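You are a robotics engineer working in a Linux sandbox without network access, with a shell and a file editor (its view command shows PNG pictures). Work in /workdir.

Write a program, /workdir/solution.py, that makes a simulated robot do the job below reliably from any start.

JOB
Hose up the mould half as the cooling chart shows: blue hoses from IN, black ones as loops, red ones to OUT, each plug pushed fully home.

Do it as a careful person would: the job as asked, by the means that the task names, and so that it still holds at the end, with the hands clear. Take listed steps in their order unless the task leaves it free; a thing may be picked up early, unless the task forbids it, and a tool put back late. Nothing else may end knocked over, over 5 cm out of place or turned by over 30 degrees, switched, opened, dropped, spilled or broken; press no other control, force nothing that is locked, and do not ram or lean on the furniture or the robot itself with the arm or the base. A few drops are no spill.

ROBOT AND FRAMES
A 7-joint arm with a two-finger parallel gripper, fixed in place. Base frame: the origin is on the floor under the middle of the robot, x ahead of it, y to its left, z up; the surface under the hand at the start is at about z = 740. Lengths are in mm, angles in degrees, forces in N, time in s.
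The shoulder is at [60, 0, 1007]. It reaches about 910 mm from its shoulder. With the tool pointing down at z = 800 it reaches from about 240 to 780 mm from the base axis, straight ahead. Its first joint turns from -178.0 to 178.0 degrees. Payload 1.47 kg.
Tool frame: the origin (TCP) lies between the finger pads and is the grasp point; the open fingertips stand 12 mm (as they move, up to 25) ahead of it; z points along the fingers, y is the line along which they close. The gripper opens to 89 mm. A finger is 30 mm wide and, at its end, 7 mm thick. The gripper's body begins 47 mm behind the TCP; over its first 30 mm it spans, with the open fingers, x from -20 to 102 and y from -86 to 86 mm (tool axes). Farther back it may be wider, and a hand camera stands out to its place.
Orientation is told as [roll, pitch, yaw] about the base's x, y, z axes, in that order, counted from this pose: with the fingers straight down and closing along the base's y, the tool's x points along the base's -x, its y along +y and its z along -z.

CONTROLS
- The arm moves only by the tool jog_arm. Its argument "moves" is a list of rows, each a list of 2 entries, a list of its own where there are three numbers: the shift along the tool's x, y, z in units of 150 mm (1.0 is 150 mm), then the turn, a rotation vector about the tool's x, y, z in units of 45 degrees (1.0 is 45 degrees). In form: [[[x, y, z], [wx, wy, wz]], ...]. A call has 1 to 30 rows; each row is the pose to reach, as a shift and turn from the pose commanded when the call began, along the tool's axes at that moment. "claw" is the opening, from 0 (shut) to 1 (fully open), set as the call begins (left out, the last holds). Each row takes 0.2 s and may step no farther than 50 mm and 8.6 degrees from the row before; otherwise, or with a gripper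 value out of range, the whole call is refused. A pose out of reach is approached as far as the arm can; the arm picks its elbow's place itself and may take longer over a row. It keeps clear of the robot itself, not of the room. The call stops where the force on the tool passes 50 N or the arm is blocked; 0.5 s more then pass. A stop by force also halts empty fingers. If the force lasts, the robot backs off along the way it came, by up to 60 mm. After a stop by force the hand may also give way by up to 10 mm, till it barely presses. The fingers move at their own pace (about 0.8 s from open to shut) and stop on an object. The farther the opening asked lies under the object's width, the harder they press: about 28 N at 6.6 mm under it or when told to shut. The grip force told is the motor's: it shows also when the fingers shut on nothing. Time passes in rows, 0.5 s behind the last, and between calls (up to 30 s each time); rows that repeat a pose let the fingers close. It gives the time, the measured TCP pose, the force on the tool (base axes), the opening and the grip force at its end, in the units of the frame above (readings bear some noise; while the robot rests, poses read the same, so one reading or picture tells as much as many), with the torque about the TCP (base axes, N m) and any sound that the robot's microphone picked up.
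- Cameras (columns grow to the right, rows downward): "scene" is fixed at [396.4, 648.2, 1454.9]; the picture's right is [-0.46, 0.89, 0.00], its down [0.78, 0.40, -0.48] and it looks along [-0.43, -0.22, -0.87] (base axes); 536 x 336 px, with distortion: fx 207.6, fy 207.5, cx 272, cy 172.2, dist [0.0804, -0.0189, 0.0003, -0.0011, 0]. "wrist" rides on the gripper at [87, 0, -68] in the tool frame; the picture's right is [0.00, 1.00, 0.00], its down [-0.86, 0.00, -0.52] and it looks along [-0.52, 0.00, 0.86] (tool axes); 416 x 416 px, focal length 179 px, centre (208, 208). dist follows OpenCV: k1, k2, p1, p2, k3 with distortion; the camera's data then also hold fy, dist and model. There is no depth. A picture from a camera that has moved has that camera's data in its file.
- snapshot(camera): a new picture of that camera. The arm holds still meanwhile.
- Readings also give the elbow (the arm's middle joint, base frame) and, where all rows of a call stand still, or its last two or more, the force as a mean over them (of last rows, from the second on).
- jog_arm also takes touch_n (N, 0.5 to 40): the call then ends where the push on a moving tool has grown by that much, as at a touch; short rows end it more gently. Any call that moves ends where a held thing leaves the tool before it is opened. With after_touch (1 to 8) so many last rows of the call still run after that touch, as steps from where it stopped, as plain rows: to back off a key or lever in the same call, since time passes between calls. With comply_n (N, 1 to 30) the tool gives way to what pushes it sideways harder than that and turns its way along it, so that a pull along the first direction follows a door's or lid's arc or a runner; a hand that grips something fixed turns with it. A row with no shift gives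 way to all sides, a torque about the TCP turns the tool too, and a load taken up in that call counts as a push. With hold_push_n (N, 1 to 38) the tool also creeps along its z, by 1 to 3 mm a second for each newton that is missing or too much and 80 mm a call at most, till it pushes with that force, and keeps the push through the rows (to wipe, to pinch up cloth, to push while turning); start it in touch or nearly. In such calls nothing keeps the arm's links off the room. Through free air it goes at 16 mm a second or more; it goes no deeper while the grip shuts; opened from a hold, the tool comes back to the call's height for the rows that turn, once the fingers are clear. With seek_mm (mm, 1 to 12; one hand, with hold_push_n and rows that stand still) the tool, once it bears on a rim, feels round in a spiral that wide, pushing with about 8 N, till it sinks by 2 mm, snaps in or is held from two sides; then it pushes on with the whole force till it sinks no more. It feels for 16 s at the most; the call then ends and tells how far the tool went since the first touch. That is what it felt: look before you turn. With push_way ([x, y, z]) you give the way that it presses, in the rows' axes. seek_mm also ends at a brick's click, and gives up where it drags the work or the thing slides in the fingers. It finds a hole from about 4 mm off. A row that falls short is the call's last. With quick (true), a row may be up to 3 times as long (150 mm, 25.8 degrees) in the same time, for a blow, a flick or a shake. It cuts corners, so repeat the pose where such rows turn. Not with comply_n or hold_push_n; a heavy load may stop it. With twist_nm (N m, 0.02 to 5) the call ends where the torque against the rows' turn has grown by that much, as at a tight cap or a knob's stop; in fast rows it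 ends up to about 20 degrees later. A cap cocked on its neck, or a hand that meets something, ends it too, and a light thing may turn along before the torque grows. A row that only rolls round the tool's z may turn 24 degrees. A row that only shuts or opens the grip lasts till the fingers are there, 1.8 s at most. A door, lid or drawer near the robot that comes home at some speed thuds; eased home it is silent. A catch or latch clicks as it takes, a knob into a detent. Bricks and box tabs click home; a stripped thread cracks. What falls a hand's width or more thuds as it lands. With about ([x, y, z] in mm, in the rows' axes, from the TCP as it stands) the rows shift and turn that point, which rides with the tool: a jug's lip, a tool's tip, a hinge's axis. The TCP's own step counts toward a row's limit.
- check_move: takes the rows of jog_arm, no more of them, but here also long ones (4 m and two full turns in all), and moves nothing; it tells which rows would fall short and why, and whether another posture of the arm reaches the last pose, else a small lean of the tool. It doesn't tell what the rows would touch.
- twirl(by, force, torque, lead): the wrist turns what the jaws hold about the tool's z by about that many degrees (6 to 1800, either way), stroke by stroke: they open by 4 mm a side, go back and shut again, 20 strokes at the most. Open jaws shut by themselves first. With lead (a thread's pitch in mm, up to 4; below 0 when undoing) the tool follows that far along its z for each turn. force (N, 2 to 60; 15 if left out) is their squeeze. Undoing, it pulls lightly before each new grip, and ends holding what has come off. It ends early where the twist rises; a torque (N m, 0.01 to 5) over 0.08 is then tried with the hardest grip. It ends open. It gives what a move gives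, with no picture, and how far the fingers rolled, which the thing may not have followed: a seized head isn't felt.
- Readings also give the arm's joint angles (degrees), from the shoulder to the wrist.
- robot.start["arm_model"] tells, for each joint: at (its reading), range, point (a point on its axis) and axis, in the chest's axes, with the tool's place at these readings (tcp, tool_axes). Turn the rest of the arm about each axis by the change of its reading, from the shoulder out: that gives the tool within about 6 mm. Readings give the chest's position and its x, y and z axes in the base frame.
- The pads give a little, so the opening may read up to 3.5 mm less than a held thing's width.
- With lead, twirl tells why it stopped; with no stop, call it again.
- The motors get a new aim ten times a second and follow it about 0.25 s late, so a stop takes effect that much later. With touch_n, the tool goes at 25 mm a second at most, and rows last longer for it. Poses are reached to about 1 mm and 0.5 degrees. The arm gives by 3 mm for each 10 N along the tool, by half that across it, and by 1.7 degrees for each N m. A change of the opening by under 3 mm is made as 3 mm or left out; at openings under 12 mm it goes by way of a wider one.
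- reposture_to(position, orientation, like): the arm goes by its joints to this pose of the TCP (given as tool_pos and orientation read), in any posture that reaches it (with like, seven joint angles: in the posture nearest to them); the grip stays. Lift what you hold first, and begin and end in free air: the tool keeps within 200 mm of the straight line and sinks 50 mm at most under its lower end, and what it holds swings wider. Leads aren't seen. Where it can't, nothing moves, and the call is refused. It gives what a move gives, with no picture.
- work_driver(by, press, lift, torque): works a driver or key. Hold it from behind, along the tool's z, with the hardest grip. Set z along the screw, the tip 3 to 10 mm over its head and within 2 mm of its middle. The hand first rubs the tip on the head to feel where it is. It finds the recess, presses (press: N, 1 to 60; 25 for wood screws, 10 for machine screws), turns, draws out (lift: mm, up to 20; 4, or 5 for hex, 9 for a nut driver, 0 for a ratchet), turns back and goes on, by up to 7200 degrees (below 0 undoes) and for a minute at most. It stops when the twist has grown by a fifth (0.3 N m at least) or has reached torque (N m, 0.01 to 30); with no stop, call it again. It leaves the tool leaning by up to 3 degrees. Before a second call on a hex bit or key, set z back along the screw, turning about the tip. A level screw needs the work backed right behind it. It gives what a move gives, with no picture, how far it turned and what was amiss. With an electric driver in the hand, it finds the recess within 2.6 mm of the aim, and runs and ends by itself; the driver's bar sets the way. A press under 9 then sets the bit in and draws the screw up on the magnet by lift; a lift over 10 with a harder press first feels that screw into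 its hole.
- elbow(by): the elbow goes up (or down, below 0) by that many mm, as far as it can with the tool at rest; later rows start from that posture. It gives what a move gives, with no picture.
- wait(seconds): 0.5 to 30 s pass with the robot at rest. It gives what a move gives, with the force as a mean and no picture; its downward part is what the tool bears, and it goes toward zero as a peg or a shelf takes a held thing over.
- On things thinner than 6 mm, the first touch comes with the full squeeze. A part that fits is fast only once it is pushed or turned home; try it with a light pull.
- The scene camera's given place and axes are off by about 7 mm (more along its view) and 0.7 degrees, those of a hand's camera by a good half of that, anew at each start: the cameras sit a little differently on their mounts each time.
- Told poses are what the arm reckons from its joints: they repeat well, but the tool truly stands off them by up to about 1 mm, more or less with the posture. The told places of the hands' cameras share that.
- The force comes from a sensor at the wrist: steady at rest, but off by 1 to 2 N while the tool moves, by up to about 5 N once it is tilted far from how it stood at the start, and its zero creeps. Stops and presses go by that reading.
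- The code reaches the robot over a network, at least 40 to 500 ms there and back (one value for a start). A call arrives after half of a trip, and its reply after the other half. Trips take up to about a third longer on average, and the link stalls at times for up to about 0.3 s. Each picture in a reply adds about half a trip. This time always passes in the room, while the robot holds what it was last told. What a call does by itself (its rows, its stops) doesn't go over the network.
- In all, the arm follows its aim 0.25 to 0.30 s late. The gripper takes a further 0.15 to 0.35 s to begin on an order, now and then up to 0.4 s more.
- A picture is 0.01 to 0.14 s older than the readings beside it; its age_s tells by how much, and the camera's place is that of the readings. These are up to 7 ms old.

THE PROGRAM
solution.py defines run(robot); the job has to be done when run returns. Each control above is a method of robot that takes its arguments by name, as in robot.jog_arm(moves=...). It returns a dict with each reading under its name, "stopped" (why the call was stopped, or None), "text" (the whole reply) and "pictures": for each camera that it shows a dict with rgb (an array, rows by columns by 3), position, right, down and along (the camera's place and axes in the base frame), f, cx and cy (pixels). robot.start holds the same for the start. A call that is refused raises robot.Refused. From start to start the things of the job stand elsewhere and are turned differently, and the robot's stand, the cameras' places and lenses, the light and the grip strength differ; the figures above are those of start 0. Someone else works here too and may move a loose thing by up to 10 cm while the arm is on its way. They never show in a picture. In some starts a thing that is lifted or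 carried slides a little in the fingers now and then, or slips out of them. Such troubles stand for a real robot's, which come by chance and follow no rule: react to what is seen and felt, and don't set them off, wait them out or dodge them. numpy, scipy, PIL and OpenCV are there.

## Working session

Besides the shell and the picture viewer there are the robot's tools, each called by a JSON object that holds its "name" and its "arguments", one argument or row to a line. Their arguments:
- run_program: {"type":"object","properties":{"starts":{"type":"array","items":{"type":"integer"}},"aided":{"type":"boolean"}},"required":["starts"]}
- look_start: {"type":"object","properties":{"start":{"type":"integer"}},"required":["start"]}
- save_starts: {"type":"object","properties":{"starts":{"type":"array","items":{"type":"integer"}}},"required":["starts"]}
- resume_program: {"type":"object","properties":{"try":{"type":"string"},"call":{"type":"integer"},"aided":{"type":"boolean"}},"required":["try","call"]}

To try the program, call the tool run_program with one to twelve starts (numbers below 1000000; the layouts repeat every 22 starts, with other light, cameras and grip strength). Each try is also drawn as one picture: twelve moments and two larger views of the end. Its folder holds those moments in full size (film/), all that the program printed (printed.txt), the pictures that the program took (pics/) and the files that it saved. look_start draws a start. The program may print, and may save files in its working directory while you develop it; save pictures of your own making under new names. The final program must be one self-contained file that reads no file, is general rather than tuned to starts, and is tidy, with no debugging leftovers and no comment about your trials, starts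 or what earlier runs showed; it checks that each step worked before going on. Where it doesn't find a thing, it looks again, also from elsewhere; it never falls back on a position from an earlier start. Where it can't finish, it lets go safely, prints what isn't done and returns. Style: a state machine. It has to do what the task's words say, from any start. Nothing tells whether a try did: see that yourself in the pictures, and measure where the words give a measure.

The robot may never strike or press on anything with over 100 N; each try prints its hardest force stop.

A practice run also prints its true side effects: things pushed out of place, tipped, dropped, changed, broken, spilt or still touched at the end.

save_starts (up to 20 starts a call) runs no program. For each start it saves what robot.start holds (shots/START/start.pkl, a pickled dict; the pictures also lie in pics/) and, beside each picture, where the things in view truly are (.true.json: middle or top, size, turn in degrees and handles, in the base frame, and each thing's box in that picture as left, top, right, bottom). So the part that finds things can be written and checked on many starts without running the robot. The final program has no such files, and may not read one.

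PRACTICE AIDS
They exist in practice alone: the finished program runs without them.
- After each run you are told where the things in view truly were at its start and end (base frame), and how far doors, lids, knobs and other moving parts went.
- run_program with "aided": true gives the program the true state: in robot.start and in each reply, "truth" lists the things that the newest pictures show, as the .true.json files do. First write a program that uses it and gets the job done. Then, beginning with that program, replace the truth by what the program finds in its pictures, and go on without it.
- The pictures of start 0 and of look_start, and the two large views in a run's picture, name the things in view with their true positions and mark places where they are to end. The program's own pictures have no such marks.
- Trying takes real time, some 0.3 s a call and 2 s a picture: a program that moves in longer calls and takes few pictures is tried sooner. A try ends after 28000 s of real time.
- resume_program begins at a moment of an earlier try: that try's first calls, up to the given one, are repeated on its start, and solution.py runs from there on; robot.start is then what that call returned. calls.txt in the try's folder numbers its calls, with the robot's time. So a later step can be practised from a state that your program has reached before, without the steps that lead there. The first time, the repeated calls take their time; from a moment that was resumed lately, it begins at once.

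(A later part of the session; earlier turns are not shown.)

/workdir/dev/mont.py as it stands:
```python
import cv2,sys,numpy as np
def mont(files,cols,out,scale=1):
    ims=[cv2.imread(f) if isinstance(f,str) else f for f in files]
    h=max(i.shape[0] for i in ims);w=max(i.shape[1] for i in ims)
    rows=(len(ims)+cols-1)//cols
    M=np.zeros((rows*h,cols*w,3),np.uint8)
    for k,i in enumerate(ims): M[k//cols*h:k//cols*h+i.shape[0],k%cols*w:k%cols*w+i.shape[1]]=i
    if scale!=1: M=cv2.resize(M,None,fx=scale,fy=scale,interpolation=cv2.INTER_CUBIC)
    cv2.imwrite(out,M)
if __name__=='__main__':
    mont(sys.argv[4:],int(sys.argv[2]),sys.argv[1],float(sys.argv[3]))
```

View /workdir/dev/w.png

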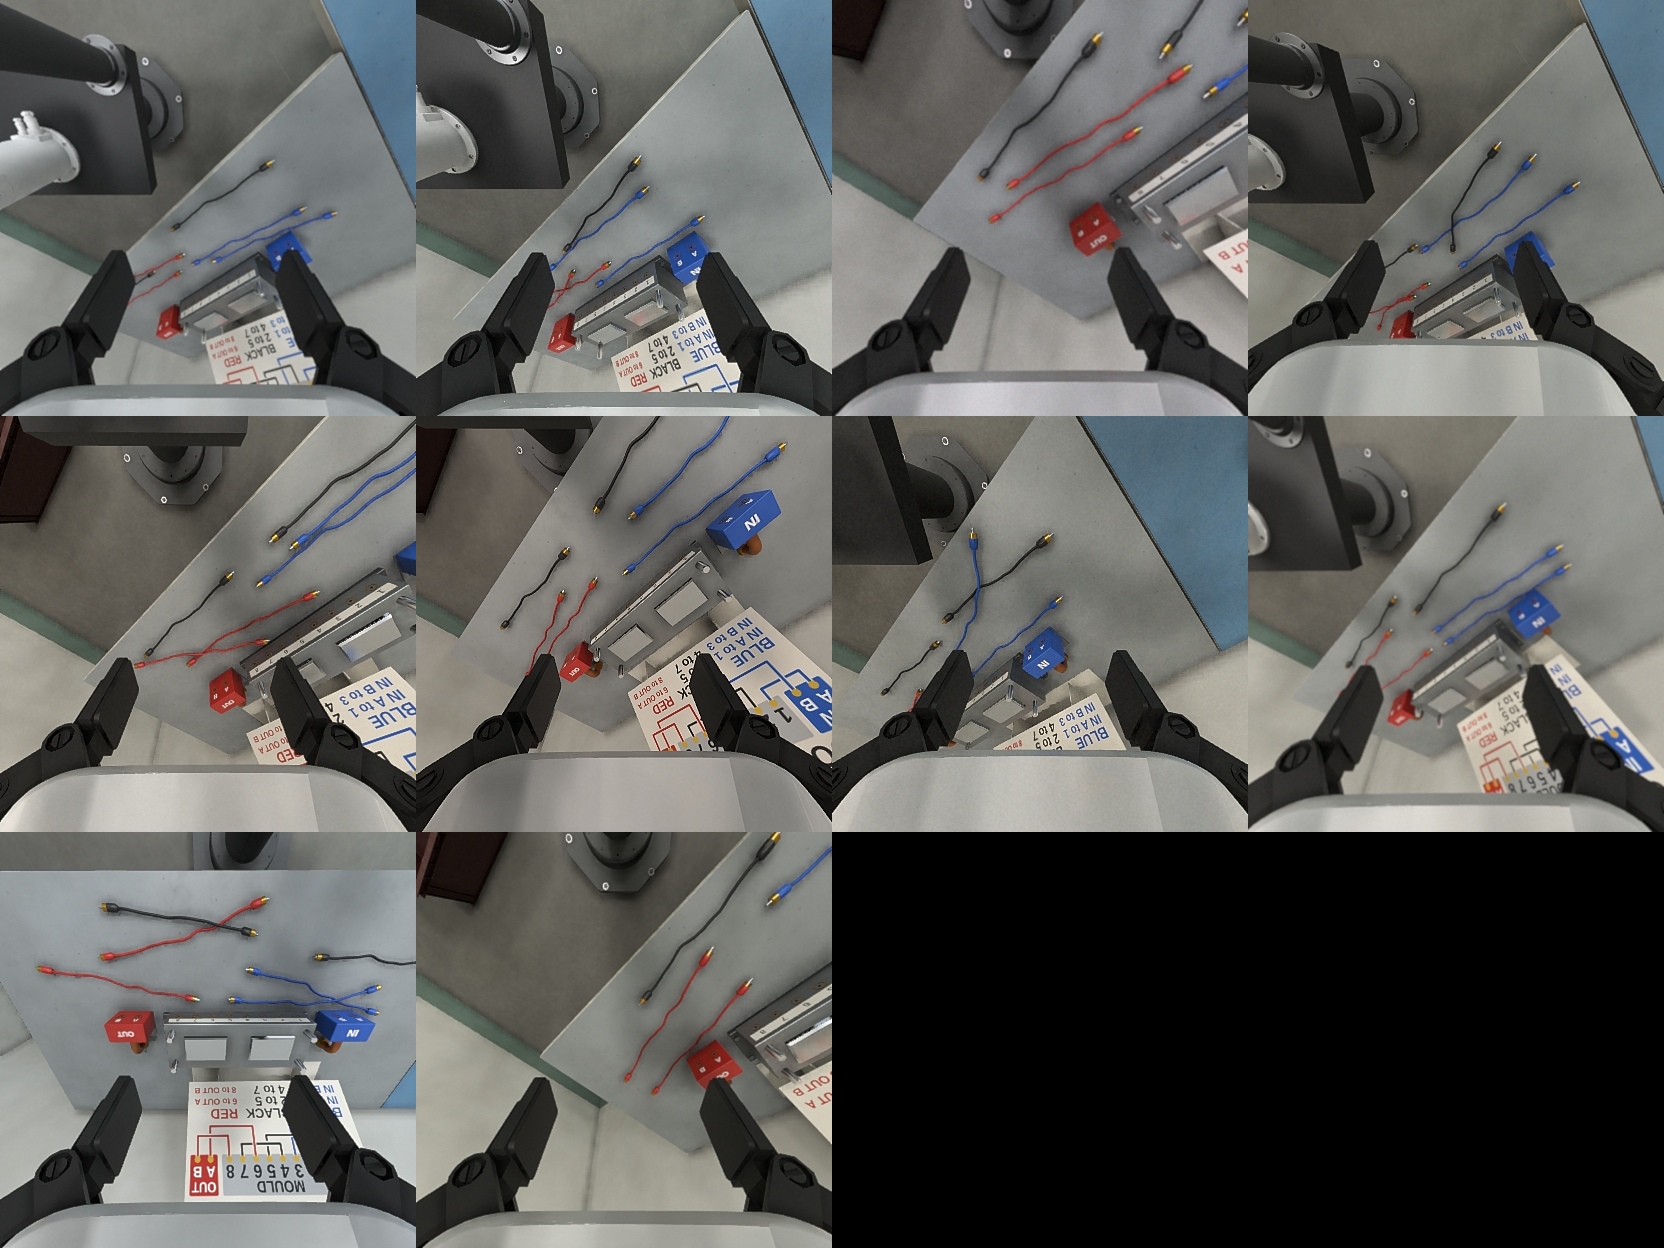

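View /workdir/dev/s.png

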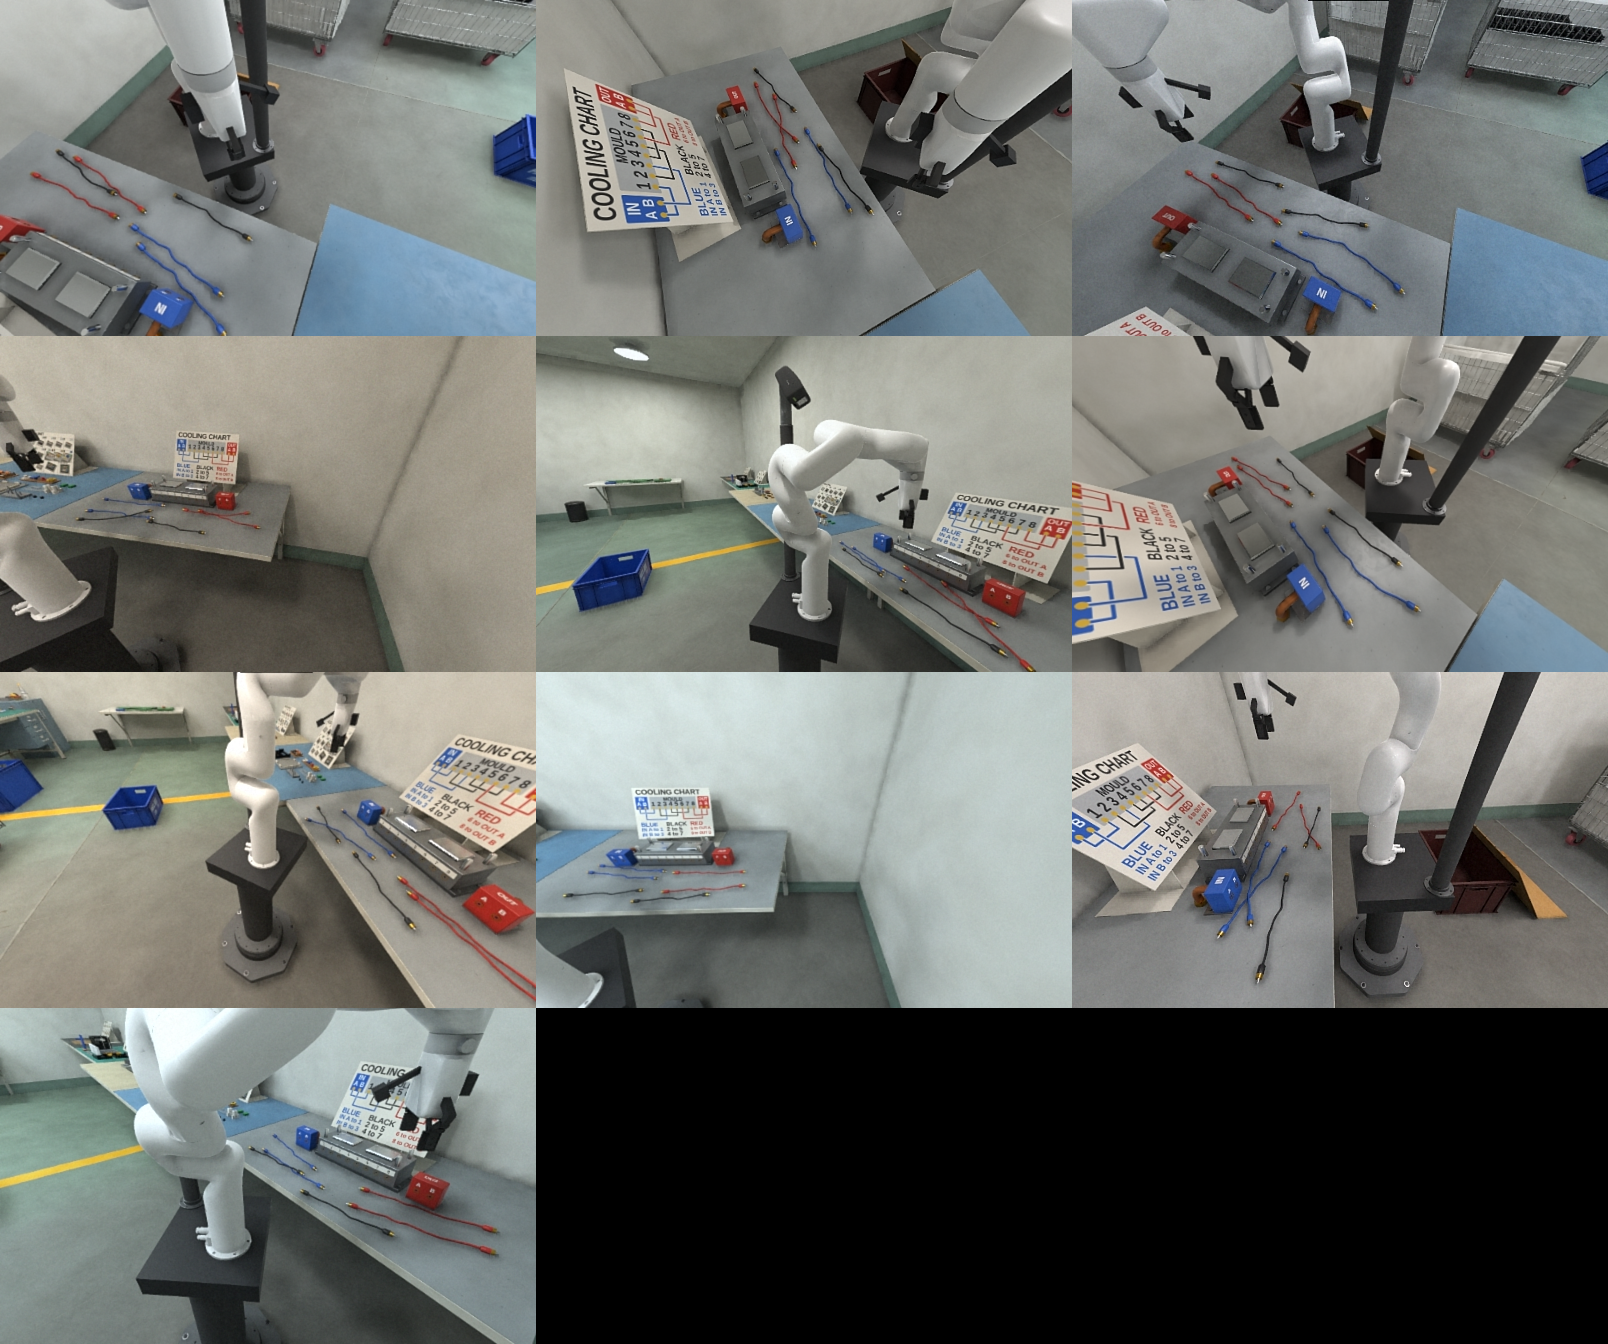

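```bash
cd /workdir; python3 - <<'E'
import pickle,json,numpy as np
for i in range(22):
    seen={}
    for c in('wrist','scene'):
        for t in json.load(open(f'shots/{i}/pics/000_{c}.true.json'))['things']:
            seen[(t['name'],tuple(t['centre']))]=t
    L=[]
    for k,t in seen.items():
        if 'corners' in t:
            c=np.array(t['corners']); L.append((t['name'][:3],int(max(np.linalg.norm(a-b) for a in c for b in c))))
    R=[int(np.hypot(t['centre'][0]-60,t['centre'][1])) for t in seen.values() if 'plug' in t['name']]
    print(i,sorted(L),min(R),max(R),len(R),set(t['foot_top_z'][0] for t in seen.values() if 'plug' in t['name']))
d=pickle.load(open('shots/0/start.pkl','rb'));w=d['pictures']['wrist']
for (u,v,z) in [(345,190,820),(158,305,820)]:
    r=w['along']+w['right']*(u-208)/w['f']+w['down']*(v-208)/w['f']
    print(w['position']+r*(z-w['position'][2])/r[2])
E
cat > dev/base.py <<'E'
import numpy as np, pickle, time
from scipy.spatial.transform import Rotation as Rot
R0=np.diag([-1.,1,-1])
def rot_of(o): return Rot.from_euler('xyz',o,degrees=True).as_matrix()@R0
def ori_of(R): return Rot.from_matrix(R@R0).as_euler('xyz',degrees=True)
def tool_rot(yaw,tilt=0): return rot_of([0,-tilt,yaw])
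class Arm:
    def __init__(s,robot):
        s.r=robot; s.last=robot.start; s.p=np.array(s.last['tool_pos'],float); s.R=rot_of(s.last['orientation']); s.log=[]
    def rows(s,p,R,step=45,ang=8):
        dp=s.R.T@(p-s.p); rv=Rot.from_matrix(s.R.T@R).as_rotvec(degrees=True)
        n=int(max(1,np.ceil(np.linalg.norm(dp)/step),np.ceil(np.linalg.norm(rv)/ang)))
        return [[list(dp*k/n/150),list(rv*k/n/45)] for k in range(1,n+1)]
    def go(s,p,R,step=45,ang=8,hold=1,**kw):
        p=np.array(p,float)
        rows=s.rows(p,R,step,ang); rows+= [rows[-1]]*hold
        t=time.time()
        s.last=s.r.jog_arm(moves=rows,**kw); s.p,s.R=p,R
        print('go',np.round(p,1),np.round(ori_of(R),1),'->',s.last['tool_pos'],s.last['orientation'],s.last['stopped'],s.last['wrist_force'],s.last['width'],s.last['joint angles'],list(s.last['pictures']),round(time.time()-t,2))
        if s.last['stopped']: s.p=np.array(s.last['tool_pos'],float); s.R=rot_of(s.last['orientation'])
        return s.last
    def snap(s,name):
        t=time.time()
        r=s.r.snapshot(camera='wrist'); 
        d={k:v for k,v in r.items() if k!='pictures'}; d['pic']={k:v for k,v in r['pictures']['wrist'].items()}
        d.setdefault('tool_pos',s.last['tool_pos']); d.setdefault('orientation',s.last['orientation'])
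        pickle.dump(d,open(name+'.pkl','wb')); print('snap',name,round(time.time()-t,2))
        return r
E
cat dev/base.py > solution.py; cat >> solution.py <<'E'
def run(robot):
    a=Arm(robot)
    c=np.array([580.,470,740]); yaw=39
    n=np.array([np.cos(np.radians(yaw)),np.sin(np.radians(yaw)),0]); l=np.array([-n[1],n[0],0]); z=np.array([0,0,1.])
    r=a.go(c-200*n+250*z,tool_rot(yaw)); print(r['text']); r=a.snap('v0'); print(r['text'], list(r))
    a.go(c-170*n+150*z,tool_rot(yaw,20)); a.snap('v1')
    a.go(c-120*n+110*z,tool_rot(yaw,20)); a.snap('v2')
    a.go(c-120*n+110*z+150*l,tool_rot(yaw,20)); a.snap('v3')
    a.go(c-120*n+110*z-150*l,tool_rot(yaw,20)); a.snap('v4')
    a.go(c-120*n+250*z,tool_rot(yaw,40)); a.snap('v5')
    a.go([404,328,850],tool_rot(-66)); a.snap('v6')
    a.go([404,328,790],tool_rot(-66)); a.snap('v7')
E
```

```text
0 [('bla', 258), ('bla', 260), ('blu', 319), ('blu', 321), ('red', 320), ('red', 320)] 432 718 10 {740.0}
1 [('bla', 259), ('bla', 260), ('blu', 320), ('blu', 320), ('red', 319), ('red', 320)] 394 705 10 {740.0}
2 [('bla', 259), ('bla', 260), ('blu', 320), ('blu', 320), ('red', 319), ('red', 320)] 357 727 10 {740.0}
3 [('bla', 259), ('bla', 259), ('blu', 318), ('blu', 320), ('red', 319), ('red', 320)] 357 628 10 {737.0, 740.0}
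4 [('bla', 259), ('bla', 260), ('blu', 319), ('blu', 320), ('red', 320), ('red', 320)] 406 810 10 {736.0, 737.0, 740.0}
5 [('bla', 260), ('bla', 260), ('blu', 319), ('blu', 320), ('red', 320), ('red', 320)] 394 717 10 {740.0}
6 [('bla', 259), ('bla', 260), ('blu', 320), ('blu', 320), ('red', 319), ('red', 320)] 428 758 10 {736.0, 737.0, 740.0}
7 [('bla', 260), ('bla', 260), ('blu', 319), ('blu', 319), ('red', 318), ('red', 320)] 432 737 10 {736.0, 737.0, 740.0}
8 [('bla', 260), ('bla', 261), ('blu', 319), ('blu', 320), ('red', 319), ('red', 319)] 424 710 10 {740.0}
9 [('bla', 259), ('bla', 260), ('blu', 319), ('blu', 320), ('red', 319), ('red', 320)] 414 767 10 {740.0}
10 [('bla', 259), ('bla', 259), ('blu', 319), ('blu', 319), ('red', 319), ('red', 320)] 338 769 10 {740.0}
11 [('bla', 259), ('bla', 260), ('blu', 319), ('blu', 320), ('red', 319), ('red', 320)] 433 732 10 {736.0, 737.0, 740.0}
12 [('bla', 259), ('bla', 260), ('blu', 320), ('blu', 320), ('red', 320), ('red', 320)] 337 720 10 {736.0, 737.0, 740.0}
13 [('bla', 259), ('bla', 259), ('blu', 319), ('blu', 319), ('red', 317), ('red', 318)] 341 707 10 {736.0, 737.0, 740.0}
14 [('bla', 259), ('bla', 260), ('blu', 315), ('blu', 319), ('red', 320), ('red', 320)] 300 669 10 {736.0, 737.0, 740.0}
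15 [('bla', 254), ('bla', 260), ('blu', 318), ('blu', 319), ('red', 314), ('red', 320)] 400 709 10 {736.0, 740.0, 735.0}
16 [('bla', 260), ('bla', 260), ('blu', 320), ('blu', 320), ('red', 318), ('red', 320)] 380 590 9 {736.0, 737.0, 740.0}
17 [('bla', 260), ('bla', 260), ('blu', 314), ('blu', 320), ('red', 319), ('red', 319)] 333 596 10 {736.0, 737.0, 740.0}
18 [('bla', 260), ('bla', 260), ('blu', 312), ('blu', 320), ('red', 319), ('red', 320)] 338 548 10 {736.0, 737.0, 740.0}
19 [('bla', 259), ('bla', 260), ('blu', 319), ('blu', 320), ('red', 320), ('red', 320)] 354 738 10 {740.0}
20 [('bla', 260), ('bla', 260), ('blu', 316), ('blu', 319), ('red', 319), ('red', 319)] 236 554 10 {736.0, 737.0, 740.0, 735.0}
21 [('bla', 259), ('bla', 259), ('blu', 319), ('blu', 320), ('red', 320), ('red', 320)] 330 698 10 {736.0, 737.0, 740.0}
[361.5527651 634.9498975 820.       ]
[723.70340244 244.81718796 820.        ]
```

{"name": "run_program", "arguments": {
  "starts": [0],
  "aided": true
}}

```text
start 0: the program ran to its end; ended at 17 s after 16 calls; force stops 0; side effects: none; picture: runs/004_start0/film.png
truly, at the start (base frame, mm): blue hose middle [366.0, 540.0, 744.0]; blue hose plug middle [253.0, 679.0, 748.0], turned 36.0 degrees; blue hose plug middle [480.0, 400.0, 748.0], turned 21.0 degrees; blue hose middle [294.0, 582.0, 744.0]; blue hose plug middle [168.0, 710.0, 748.0], turned 43.0 degrees; blue hose plug middle [421.0, 454.0, 748.0], turned -134.0 degrees; black hose middle [333.0, 460.0, 744.0]; black hose plug middle [248.0, 582.0, 748.0], turned -135.0 degrees; black hose plug middle [404.0, 328.0, 748.0], turned 24.0 degrees; black hose middle [541.0, 129.0, 744.0]; black hose plug middle [428.0, 228.0, 748.0], turned 47.0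 degrees; black hose plug middle [653.0, 30.0, 748.0], turned -126.0 degrees; red hose middle [537.0, 245.0, 744.0]; red hose plug middle [417.0, 379.0, 748.0], turned 39.0 degrees; red hose plug middle [657.0, 111.0, 748.0], turned 37.0 degrees; red hose middle [700.0, 193.0, 744.0]
truly, at the end (base frame, mm): blue hose middle [366.0, 540.0, 744.0]; blue hose plug middle [253.0, 679.0, 748.0], turned 36.0 degrees; blue hose plug middle [480.0, 400.0, 748.0], turned 21.0 degrees; blue hose middle [294.0, 582.0, 744.0]; blue hose plug middle [168.0, 710.0, 748.0], turned 43.0 degrees; blue hose plug middle [421.0, 454.0, 748.0], turned -134.0 degrees; black hose middle [333.0, 460.0, 744.0]; black hose plug middle [248.0, 582.0, 748.0], turned -135.0 degrees; black hose plug middle [404.0, 328.0, 748.0], turned 24.0 degrees; black hose middle [541.0, 129.0, 744.0]; black hose plug middle [428.0, 228.0, 748.0], turned 47.0 degrees; black hose plug middle [653.0, 30.0, 748.0], turned -126.0 degrees; red hose middle [537.0, 245.0, 744.0]; red hose plug middle [417.0, 379.0, 748.0], turned 39.0 degrees; red hose plug middle [657.0, 111.0, 748.0], turned 37.0 degrees; red hose middle [700.0, 193.0, 744.0]
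go [424.6 344.1 990. ] [ 0.  0. 39.] -> [424.3, 344.0, 990.0] [-0.1, 0.0, 39.0] None [-0.2, 0.3, 0.0] 88.8 [48.8, 5.2, -5.6, 107.0, 0.5, 67.8, -176.0] [] 1.14
clock: 1.8
tool_pos: [424.3, 344.0, 990.0]
orientation: [-0.1, 0.0, 39.0]
wrist_force: [-0.2, 0.3, 0.0]
ft_torque: [-0.06, -0.01, 0.0]
width: 88.8
grip_force: 0.1
joint angles: [48.8, 5.2, -5.6, 107.0, 0.5, 67.8, -176.0]
elbow: [115.9, 55.8, 1294.0]
joints allow a turn about the tool's z of: [350.0, 0.0]
chest position: [0.3, -0.1, 1007.0]
chest axes: [[1.0, 0.0, 0.0], [0.0, 1.0, 0.0], [0.0, 0.0, 1.0]]
snap v0 0.46
taken ['stopped', 'text', 'taken', 'truth', 'pictures']
go [447.9 363.  890. ] [  0. -20.  39.] -> [447.6, 363.3, 889.8] [-0.1, -20.0, 39.0] None [-0.1, 1.1, 0.4] 88.8 [48.2, 6.4, -4.8, 130.4, -2.8, 23.4, -173.1] [] 0.85
snap v1 0.41
go [486.7 394.5 850. ] [  0. -20.  39.] -> [486.9, 394.6, 849.9] [-0.1, -20.0, 39.0] None [-0.2, 0.8, -0.2] 88.8 [41.6, 19.0, 1.2, 120.6, -5.0, 20.5, -171.9] [] 0.68
snap v2 0.33
go [392.3 511.1 850. ] [  0. -20.  39.] -> [391.9, 511.1, 850.2] [-0.1, -20.0, 39.0] None [-0.3, 0.8, -0.3] 88.8 [58.0, 23.8, -0.1, 112.4, -15.1, 25.6, -148.5] [] 1.06
snap v3 0.5
go [581.1 277.9 850. ] [  0. -20.  39.] -> [581.3, 278.9, 851.2] [-0.1, -20.0, 39.0] None [-0.3, 0.8, 0.2] 88.8 [-9.1, 25.8, 37.3, 117.0, -24.6, 24.2, -175.4] [] 1.36
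snap v4 0.37
go [486.7 394.5 990. ] [ -0. -40.  39.] -> [485.8, 395.4, 989.7] [-0.4, -40.1, 39.4] None [-0.6, 1.2, -0.3] 88.8 [-22.2, 2.2, 63.9, 130.0, -20.7, 9.5, -159.1] [] 1.79
snap v5 0.38
go [404. 328. 850.] [  0.   0. -66.] -> [403.7, 328.3, 849.7] [-0.1, -0.2, -65.9] None [0.2, 0.2, 0.0] 88.8 [-6.1, 16.4, 51.5, 124.5, -18.0, 46.8, -57.2] [] 3.35
snap v6 0.6
go [404. 328. 790.] [  0.   0. -66.] -> [404.2, 328.4, 789.8] [-0.1, -0.2, -65.8] None [-0.2, 0.0, 0.1] 88.8 [-0.4, 24.7, 44.6, 125.7, -27.6, 39.7, -50.7] [] 1.16
snap v7 0.45
```

```bash
cd /workdir; ls -R runs/004_start0 | head -60; cat > dev/pk.py <<'E'
import pickle,sys,cv2,numpy as np
sys.path.insert(0,'/workdir/dev')
from mont import mont
def bgr(f): return cv2.cvtColor(np.array(pickle.load(open(f,'rb'))['pic']['rgb']),cv2.COLOR_RGB2BGR)
if __name__=='__main__':
    mont([bgr(f) for f in sys.argv[4:]],int(sys.argv[2]),sys.argv[1],float(sys.argv[3]))
E
d=$(dirname $(find runs/004_start0 -name v0.pkl)); python3 dev/pk.py dev/a.png 2 2 $d/v{0,1,2,3}.pkl;  python3 dev/pk.py dev/b.png 2 2 $d/v{4,5,6,7}.pkl
```

```text
runs/004_start0:
calls.txt
film
film.png
pics
printed.txt
solution.py
v0.pkl
v1.pkl
v2.pkl
v3.pkl
v4.pkl
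v5.pkl
v6.pkl
v7.pkl

runs/004_start0/film:
00_0s.png
01_0s.png
02_7s.png
03_7s.png
04_7s.png
05_7s.png
06_15s.png
07_15s.png
08_15s.png
09_15s.png
10_17s.png
11_17s.png

runs/004_start0/pics:
000_scene.json
000_scene.png
000_wrist.json
000_wrist.png
002_wrist.json
002_wrist.png
004_wrist.json
004_wrist.png
006_wrist.json
006_wrist.png
009_wrist.json
009_wrist.png
011_wrist.json
011_wrist.png
013_wrist.json
013_wrist.png
016_wrist.json
016_wrist.png
018_wrist.json
018_wrist.png
```

View /workdir/dev/a.png

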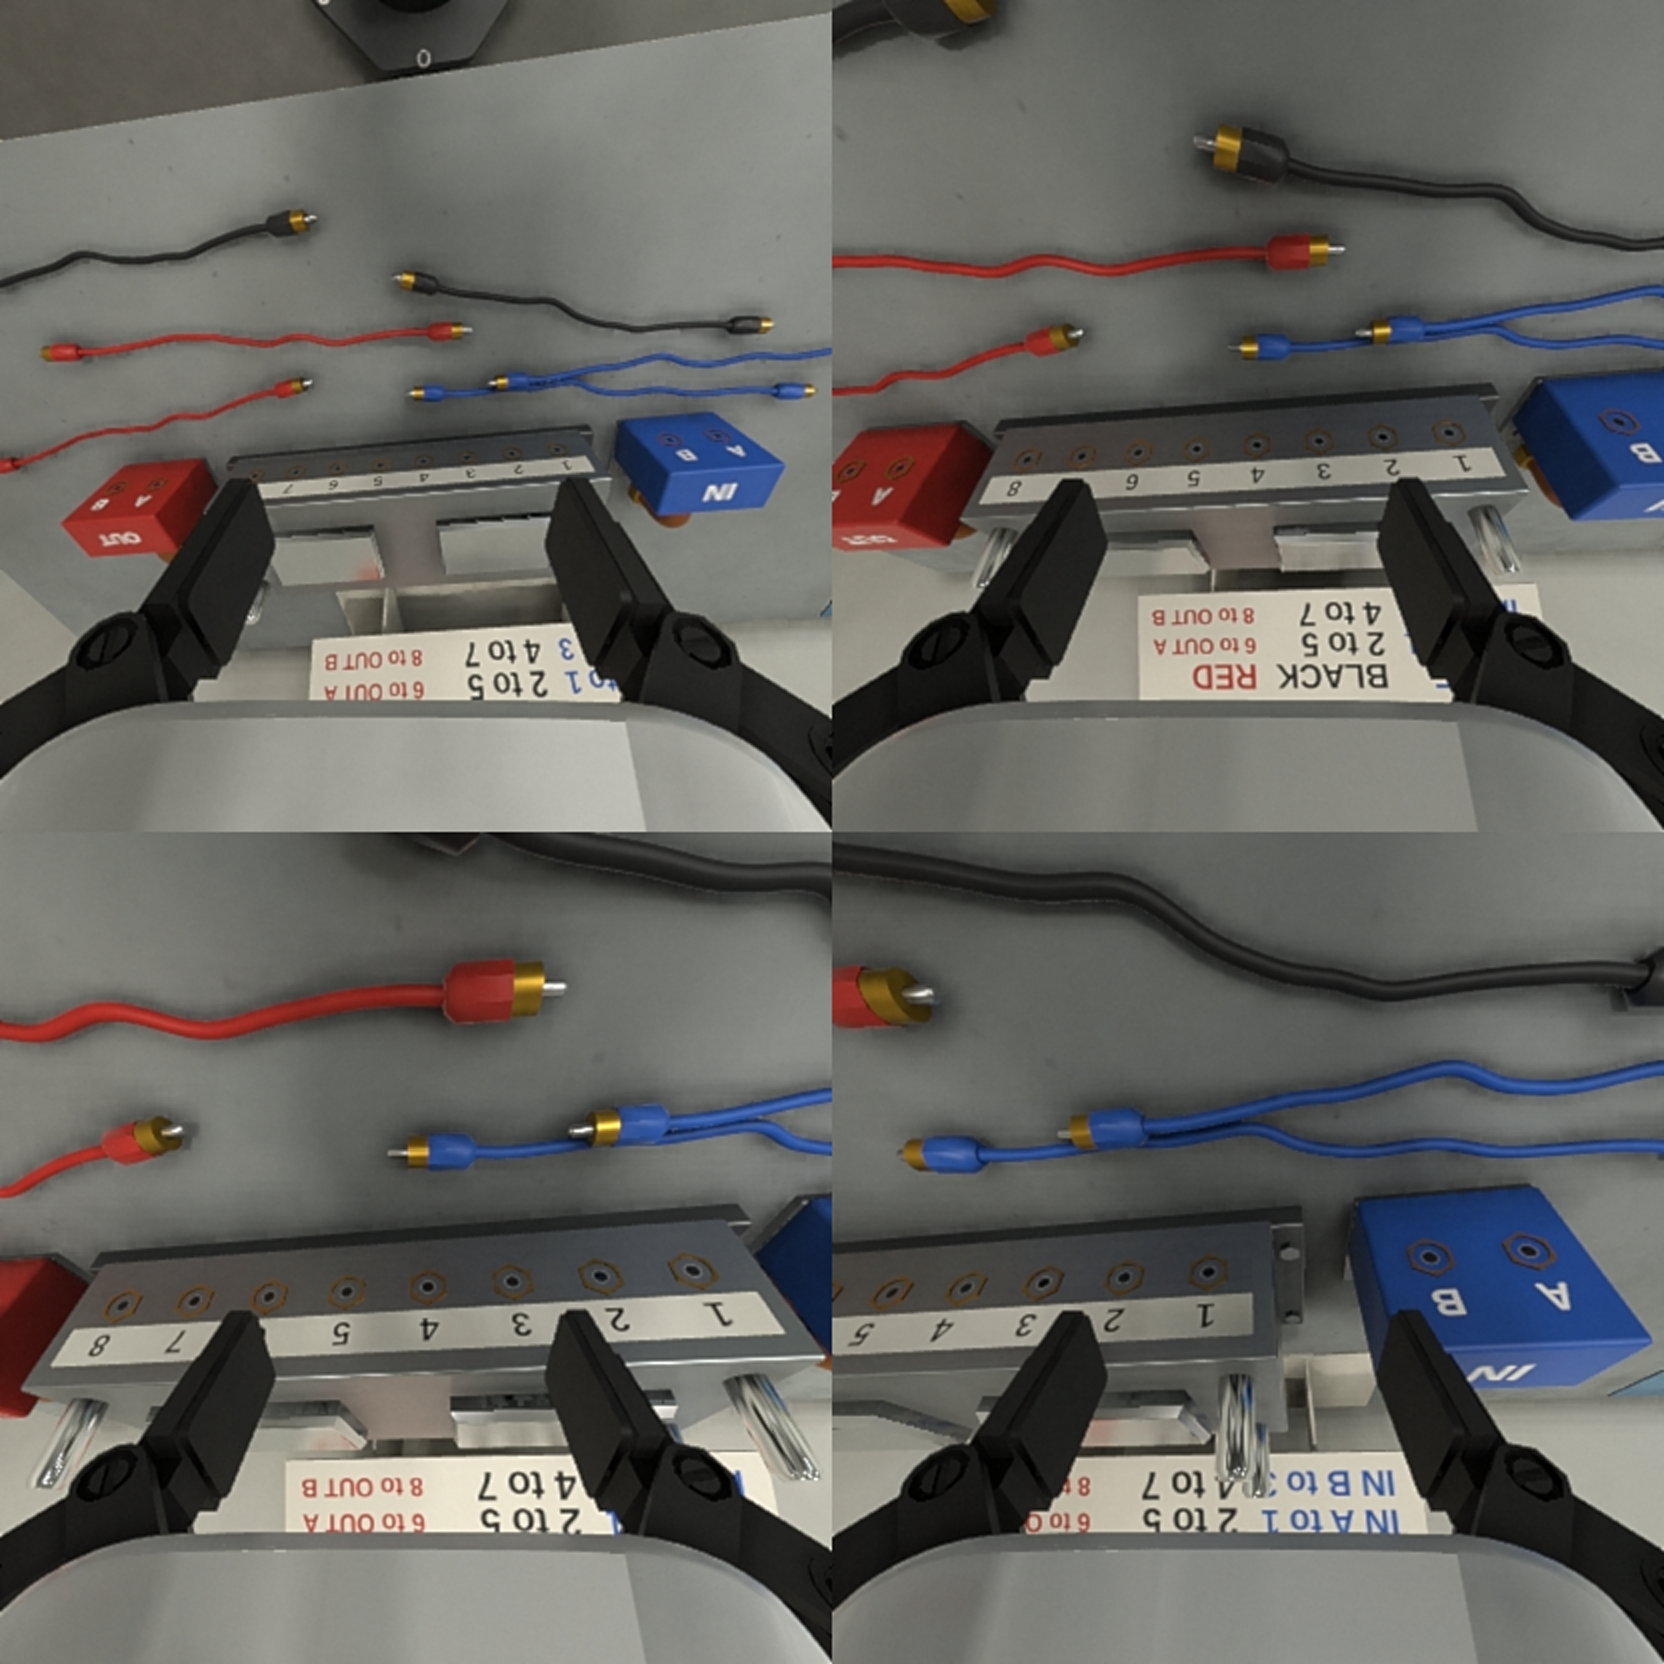

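View /workdir/dev/b.png

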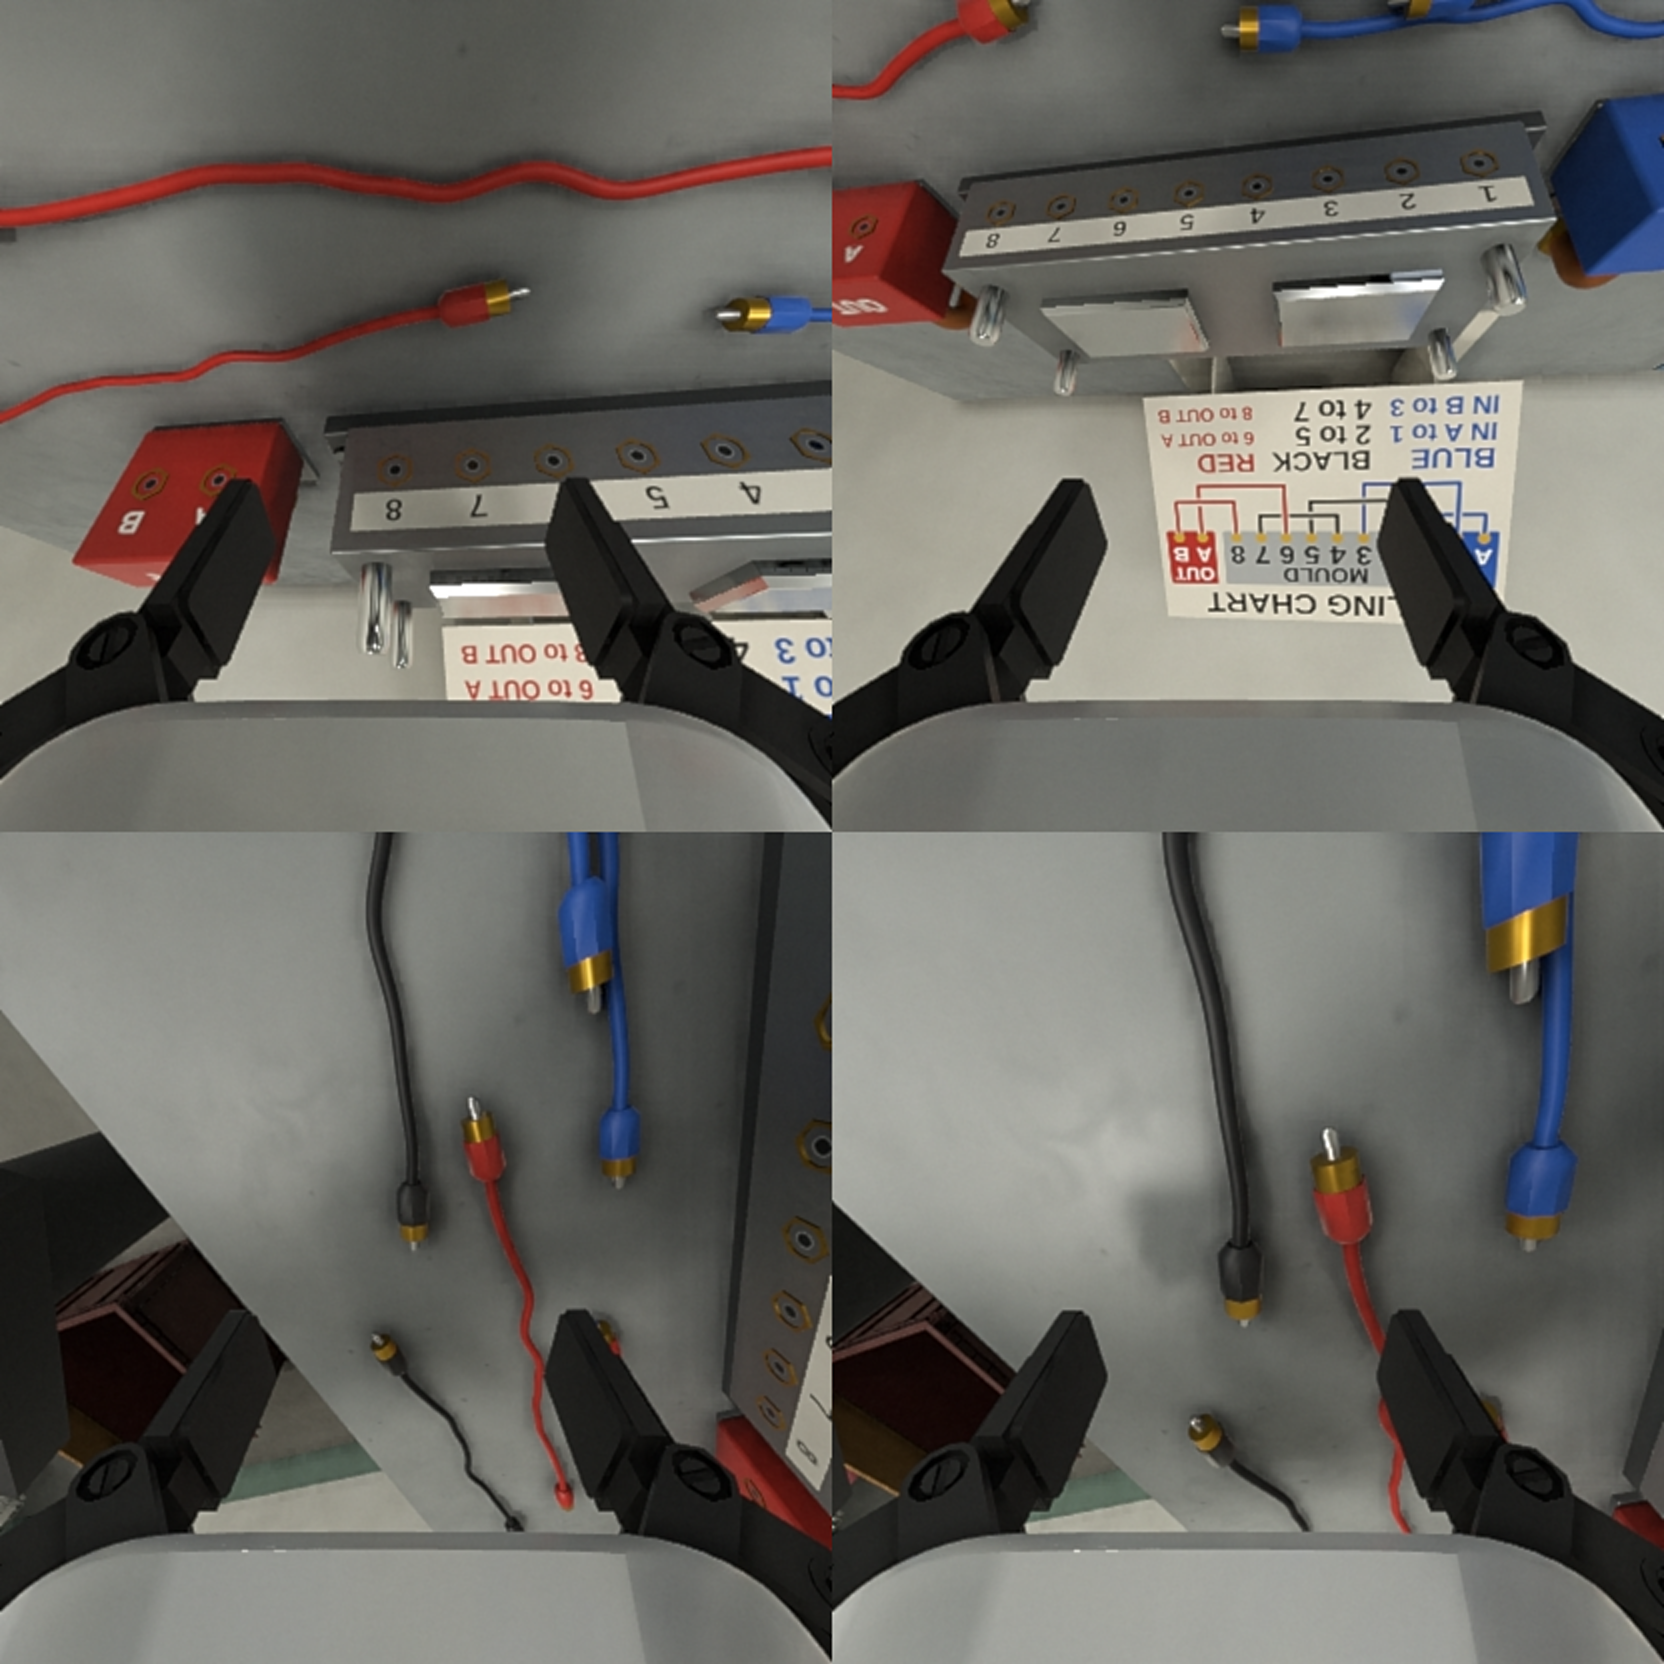

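```bash
cd /workdir; cat > dev/ba0.py <<'E'
import pickle,numpy as np,cv2,sys
sys.path.insert(0,'dev')
from base import *
from scipy.optimize import least_squares
from scipy import ndimage as ni
D={i:pickle.load(open(f'runs/004_start0/v{i}.pkl','rb')) for i in range(8)}
for i,d in D.items():
    p=d['pic'];R=rot_of(d['orientation']);C=np.c_[p['right'],p['down'],p['along']]
    print(i,np.round(R.T@(p['position']-d['tool_pos']),2),np.round(R.T@C,4).tolist(),p['f'])
obs={1:{8:(1027,459),7:(1082,455),6:(1138,451),5:(1196,448),4:(1256,444),3:(1319,440),2:(1382,436),1:(1448,431),'IB':(1617,420),'OA':(899,466),'OB':(850,470)},
2:{8:(122,1305),7:(193,1301),6:(268,1296),5:(346,1291),4:(427,1286),3:(512,1281),2:(601,1276),1:(693,1270)},
3:{5:(892,1292),4:(966,1288),3:(1043,1283),2:(1124,1277),1:(1208,1272),'IB':(1430,1256),'IA':(1528,1250)},
4:{8:(394,469),7:(472,464),6:(552,459),5:(636,455),4:(724,450),'OB':(149,483),'OA':(218,480)},
5:{8:(1000,212),7:(1060,206),6:(1123,199),5:(1188,192),4:(1256,185),3:(1327,178),2:(1401,170),1:(1479,162),'OA':(863,226)},
6:{4:(822,1145),5:(805,1239),6:(791,1310),7:(779,1365)}}
O=[]
for i,o in obs.items():
    g=np.array(D[i]['pic']['rgb']).astype(float).mean(2)
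    for k,(u,v) in o.items():
        u=(u%832+.5)/2-.5;v=(v%832+.5)/2-.5
        for it in range(3):
            yy,xx=np.mgrid[-2:2.01:.25,-2:2.01:.25];m=np.hypot(xx,yy)<=2
            a=ni.map_coordinates(g,[v+yy,u+xx],order=1);w=np.clip(np.median(a[m])-a,0,None)*m
            u+=(w*xx).sum()/w.sum();v+=(w*yy).sum()/w.sum()
        O.append((i,k,u,v))
keys=['IA','IB',1,2,3,4,5,6,7,8,'OA','OB']
def cam(i,x):
    p=D[i]['pic'];C=np.c_[p['right'],p['down'],p['along']]
    return p['position']+C@x[:3],C@Rot.from_rotvec(x[3:6]).as_matrix(),p['f']*(1+x[6])
def proj(i,x,P):
    c,C,f=cam(i,x);q=(P-c)@C;return q[...,:2]/q[...,2:]*f+207.5
def res(x):
    P=x[7:].reshape(-1,3)
    return np.r_[np.concatenate([(proj(i,x,P[keys.index(k)])-(u,v))/.3 for i,k,u,v in O]),x[:3]/4,x[3:6]/.008,x[6]/.01,(P[0,2]-P[1,2])*10,(np.linalg.norm(P[0]-P[1])-np.linalg.norm(P[-1]-P[-2]))*10]
x0=np.r_[np.zeros(7),np.array([[580-.63*s,470+.78*s,775] for s in np.linspace(250,-250,12)]).ravel()]
r=least_squares(res,x0);x=r.x;P=x[7:].reshape(-1,3)
print(np.round(x[:7],4),np.std(r.fun[:2*len(O)])*.3)
l=P[2]-P[9];l[2]=0;l/=np.linalg.norm(l);n=np.array([l[1],-l[0],0]);c=P[2:10].mean(0)
print(c,np.degrees(np.arctan2(n[1],n[0])))
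for k,p in zip(keys,P): print(k,np.round(p,1),np.round([(p-c)@n,(p-c)@l],1),np.hypot(p[0]-60,p[1]).round())
def onface(i,u,v,off=0):
    cc,C,f=cam(i,x);u=(u%832+.5)/2-208;v=(v%832+.5)/2-208;d=C@[u/f,v/f,1];t=(off+(c-cc)@n)/(d@n);p=cc+t*d;return np.round([(p-c)@l,p[2]],1)
for nm,a in dict(toplt=(2,22,1390),toprt=(2,828,1357),striptl=(2,50,1367),striptr=(2,787,1330),stripbl=(2,80,1333),stripbr=(2,752,1293),botr=(2,725,1220),INtr=(3,1650,1338),INtl=(3,1400,1355),INbl=(3,1357,1202),INbr=(3,1532,1188),OUTt=(4,73,563),OUTb=(4,152,432),OUTb2=(4,280,423),hexl=(2,669,1270),hexr=(2,717,1270),hext=(2,693,1250)).items(): print(nm,onface(*a))
def onz(i,u,v,z=748.3):
    cc,C,f=cam(i,x);u=(u%832+.5)/2-208;v=(v%832+.5)/2-208;d=C@[u/f,v/f,1];t=(z-cc[2])/d[2];return cc+t*d
pp=[onz(2,u,v) for u,v in[(443,994),(456,993),(513,990),(543,989),(566,988)]]
print(np.round(pp,1),[np.linalg.norm(p-pp[0]).round(1) for p in pp])
pickle.dump((x,c,n,l),open('dev/ba0.pkl','wb'))
E
python3 dev/ba0.py; cat runs/004_start0/calls.txt | cut -c1-200 | head
```

```text
0 [ 86.24  -2.21 -67.4 ] [[-0.0003, -0.856, -0.517], [1.0, -0.0002, -0.0004], [0.0003, -0.517, 0.856]] 178.8
1 [ 86.23  -1.97 -67.67] [[-0.0006, -0.8563, -0.5165], [1.0, 0.0003, -0.0015], [0.0016, -0.5165, 0.8563]] 178.8
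2 [ 86.43  -2.04 -67.32] [[-0.0004, -0.8564, -0.5163], [1.0, 0.0002, -0.0013], [0.0012, -0.5163, 0.8564]] 178.8
3 [ 86.41  -2.26 -67.52] [[-0.0007, -0.8563, -0.5164], [0.9999, 0.0003, -0.0018], [0.0016, -0.5165, 0.8564]] 178.8
4 [ 86.2   -2.31 -67.45] [[0.0, -0.8564, -0.5163], [1.0, 0.0004, -0.0008], [0.0009, -0.5163, 0.8564]] 178.8
5 [ 86.18  -2.24 -67.46] [[-0.0006, -0.8562, -0.5167], [1.0001, 0.0006, -0.0022], [0.0022, -0.5167, 0.8562]] 178.8
6 [ 86.53  -1.84 -67.4 ] [[-0.0013, -0.8548, -0.5189], [1.0, -0.0008, -0.0012], [0.0008, -0.5189, 0.8548]] 178.8
7 [ 86.39  -1.86 -67.6 ] [[-0.0021, -0.8548, -0.5189], [0.9999, -0.0015, -0.0015], [0.0004, -0.5189, 0.8549]] 178.8
[ 5.5540e+00  3.2029e+00 -3.6140e-01  3.0000e-03 -6.6000e-03  5.8000e-03
  2.4000e-03] 0.17095787223673506
[536.1384834  417.7476608  787.39489185] 45.06793976476027
IA [330.5 621.2 787.9] [ -1.2 289.3] 678.0
IB [360.  592.3 787.9] [ -0.8 247.9] 664.0
1 [432.  521.6 787.6] [ -0.  147.1] 641.0
2 [462.3 492.2 786.7] [  0.6 104.9] 636.0
3 [491.5 462.2 787.4] [-0. 63.] 632.0
4 [521.2 432.7 787.3] [ 0.1 21.1] 632.0
5 [551.1 402.7 787.3] [ -0.1 -21.2] 635.0
6 [580.7 373.1 787.6] [ -0.1 -63.1] 641.0
7 [610.1 343.4 787.8] [  -0.4 -104.8] 648.0
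8 [640.2 313.9 787.4] [  -0. -147.] 660.0
OA [712.1 241.8 787.7] [  -0.3 -248.8] 695.0
OB [741.  212.3 787.8] [  -0.8 -290.1] 713.0
toplt [-174.   831.7]
toprt [176.5 831.1]
striptl [-167.   820.8]
striptr [168.9 819.3]
stripbl [-162.3  802.9]
stripbr [165.4 801.3]
botr [176.2 757.9]
INtr [312.7 830.1]
INtl [224.4 832.5]
INbl [224.  748.9]
INbr [310.5 749. ]
OUTt [-311.2  831.4]
OUTb [-309.4  748.6]
OUTb2 [-221.9  748.8]
hexl [136.8 786.4]
hexr [157.4 788.1]
hext [152.5 775.6]
[[429.9 363.7 748.3]
 [427.  366.8 748.3]
 [414.9 380.7 748.3]
 [408.7 388.1 748.3]
 [404.  393.7 748.3]] [np.float64(0.0), np.float64(4.2), np.float64(22.6), np.float64(32.3), np.float64(39.6)]
1 1.8 s jog_arm
2 1.9 s snapshot
3 3.4 s jog_arm
4 3.5 s snapshot
5 4.8 s jog_arm
6 4.9 s snapshot
7 6.7 s jog_arm
8 6.8 s snapshot
9 9.3 s jog_arm
10 9.4 s snapshot
```

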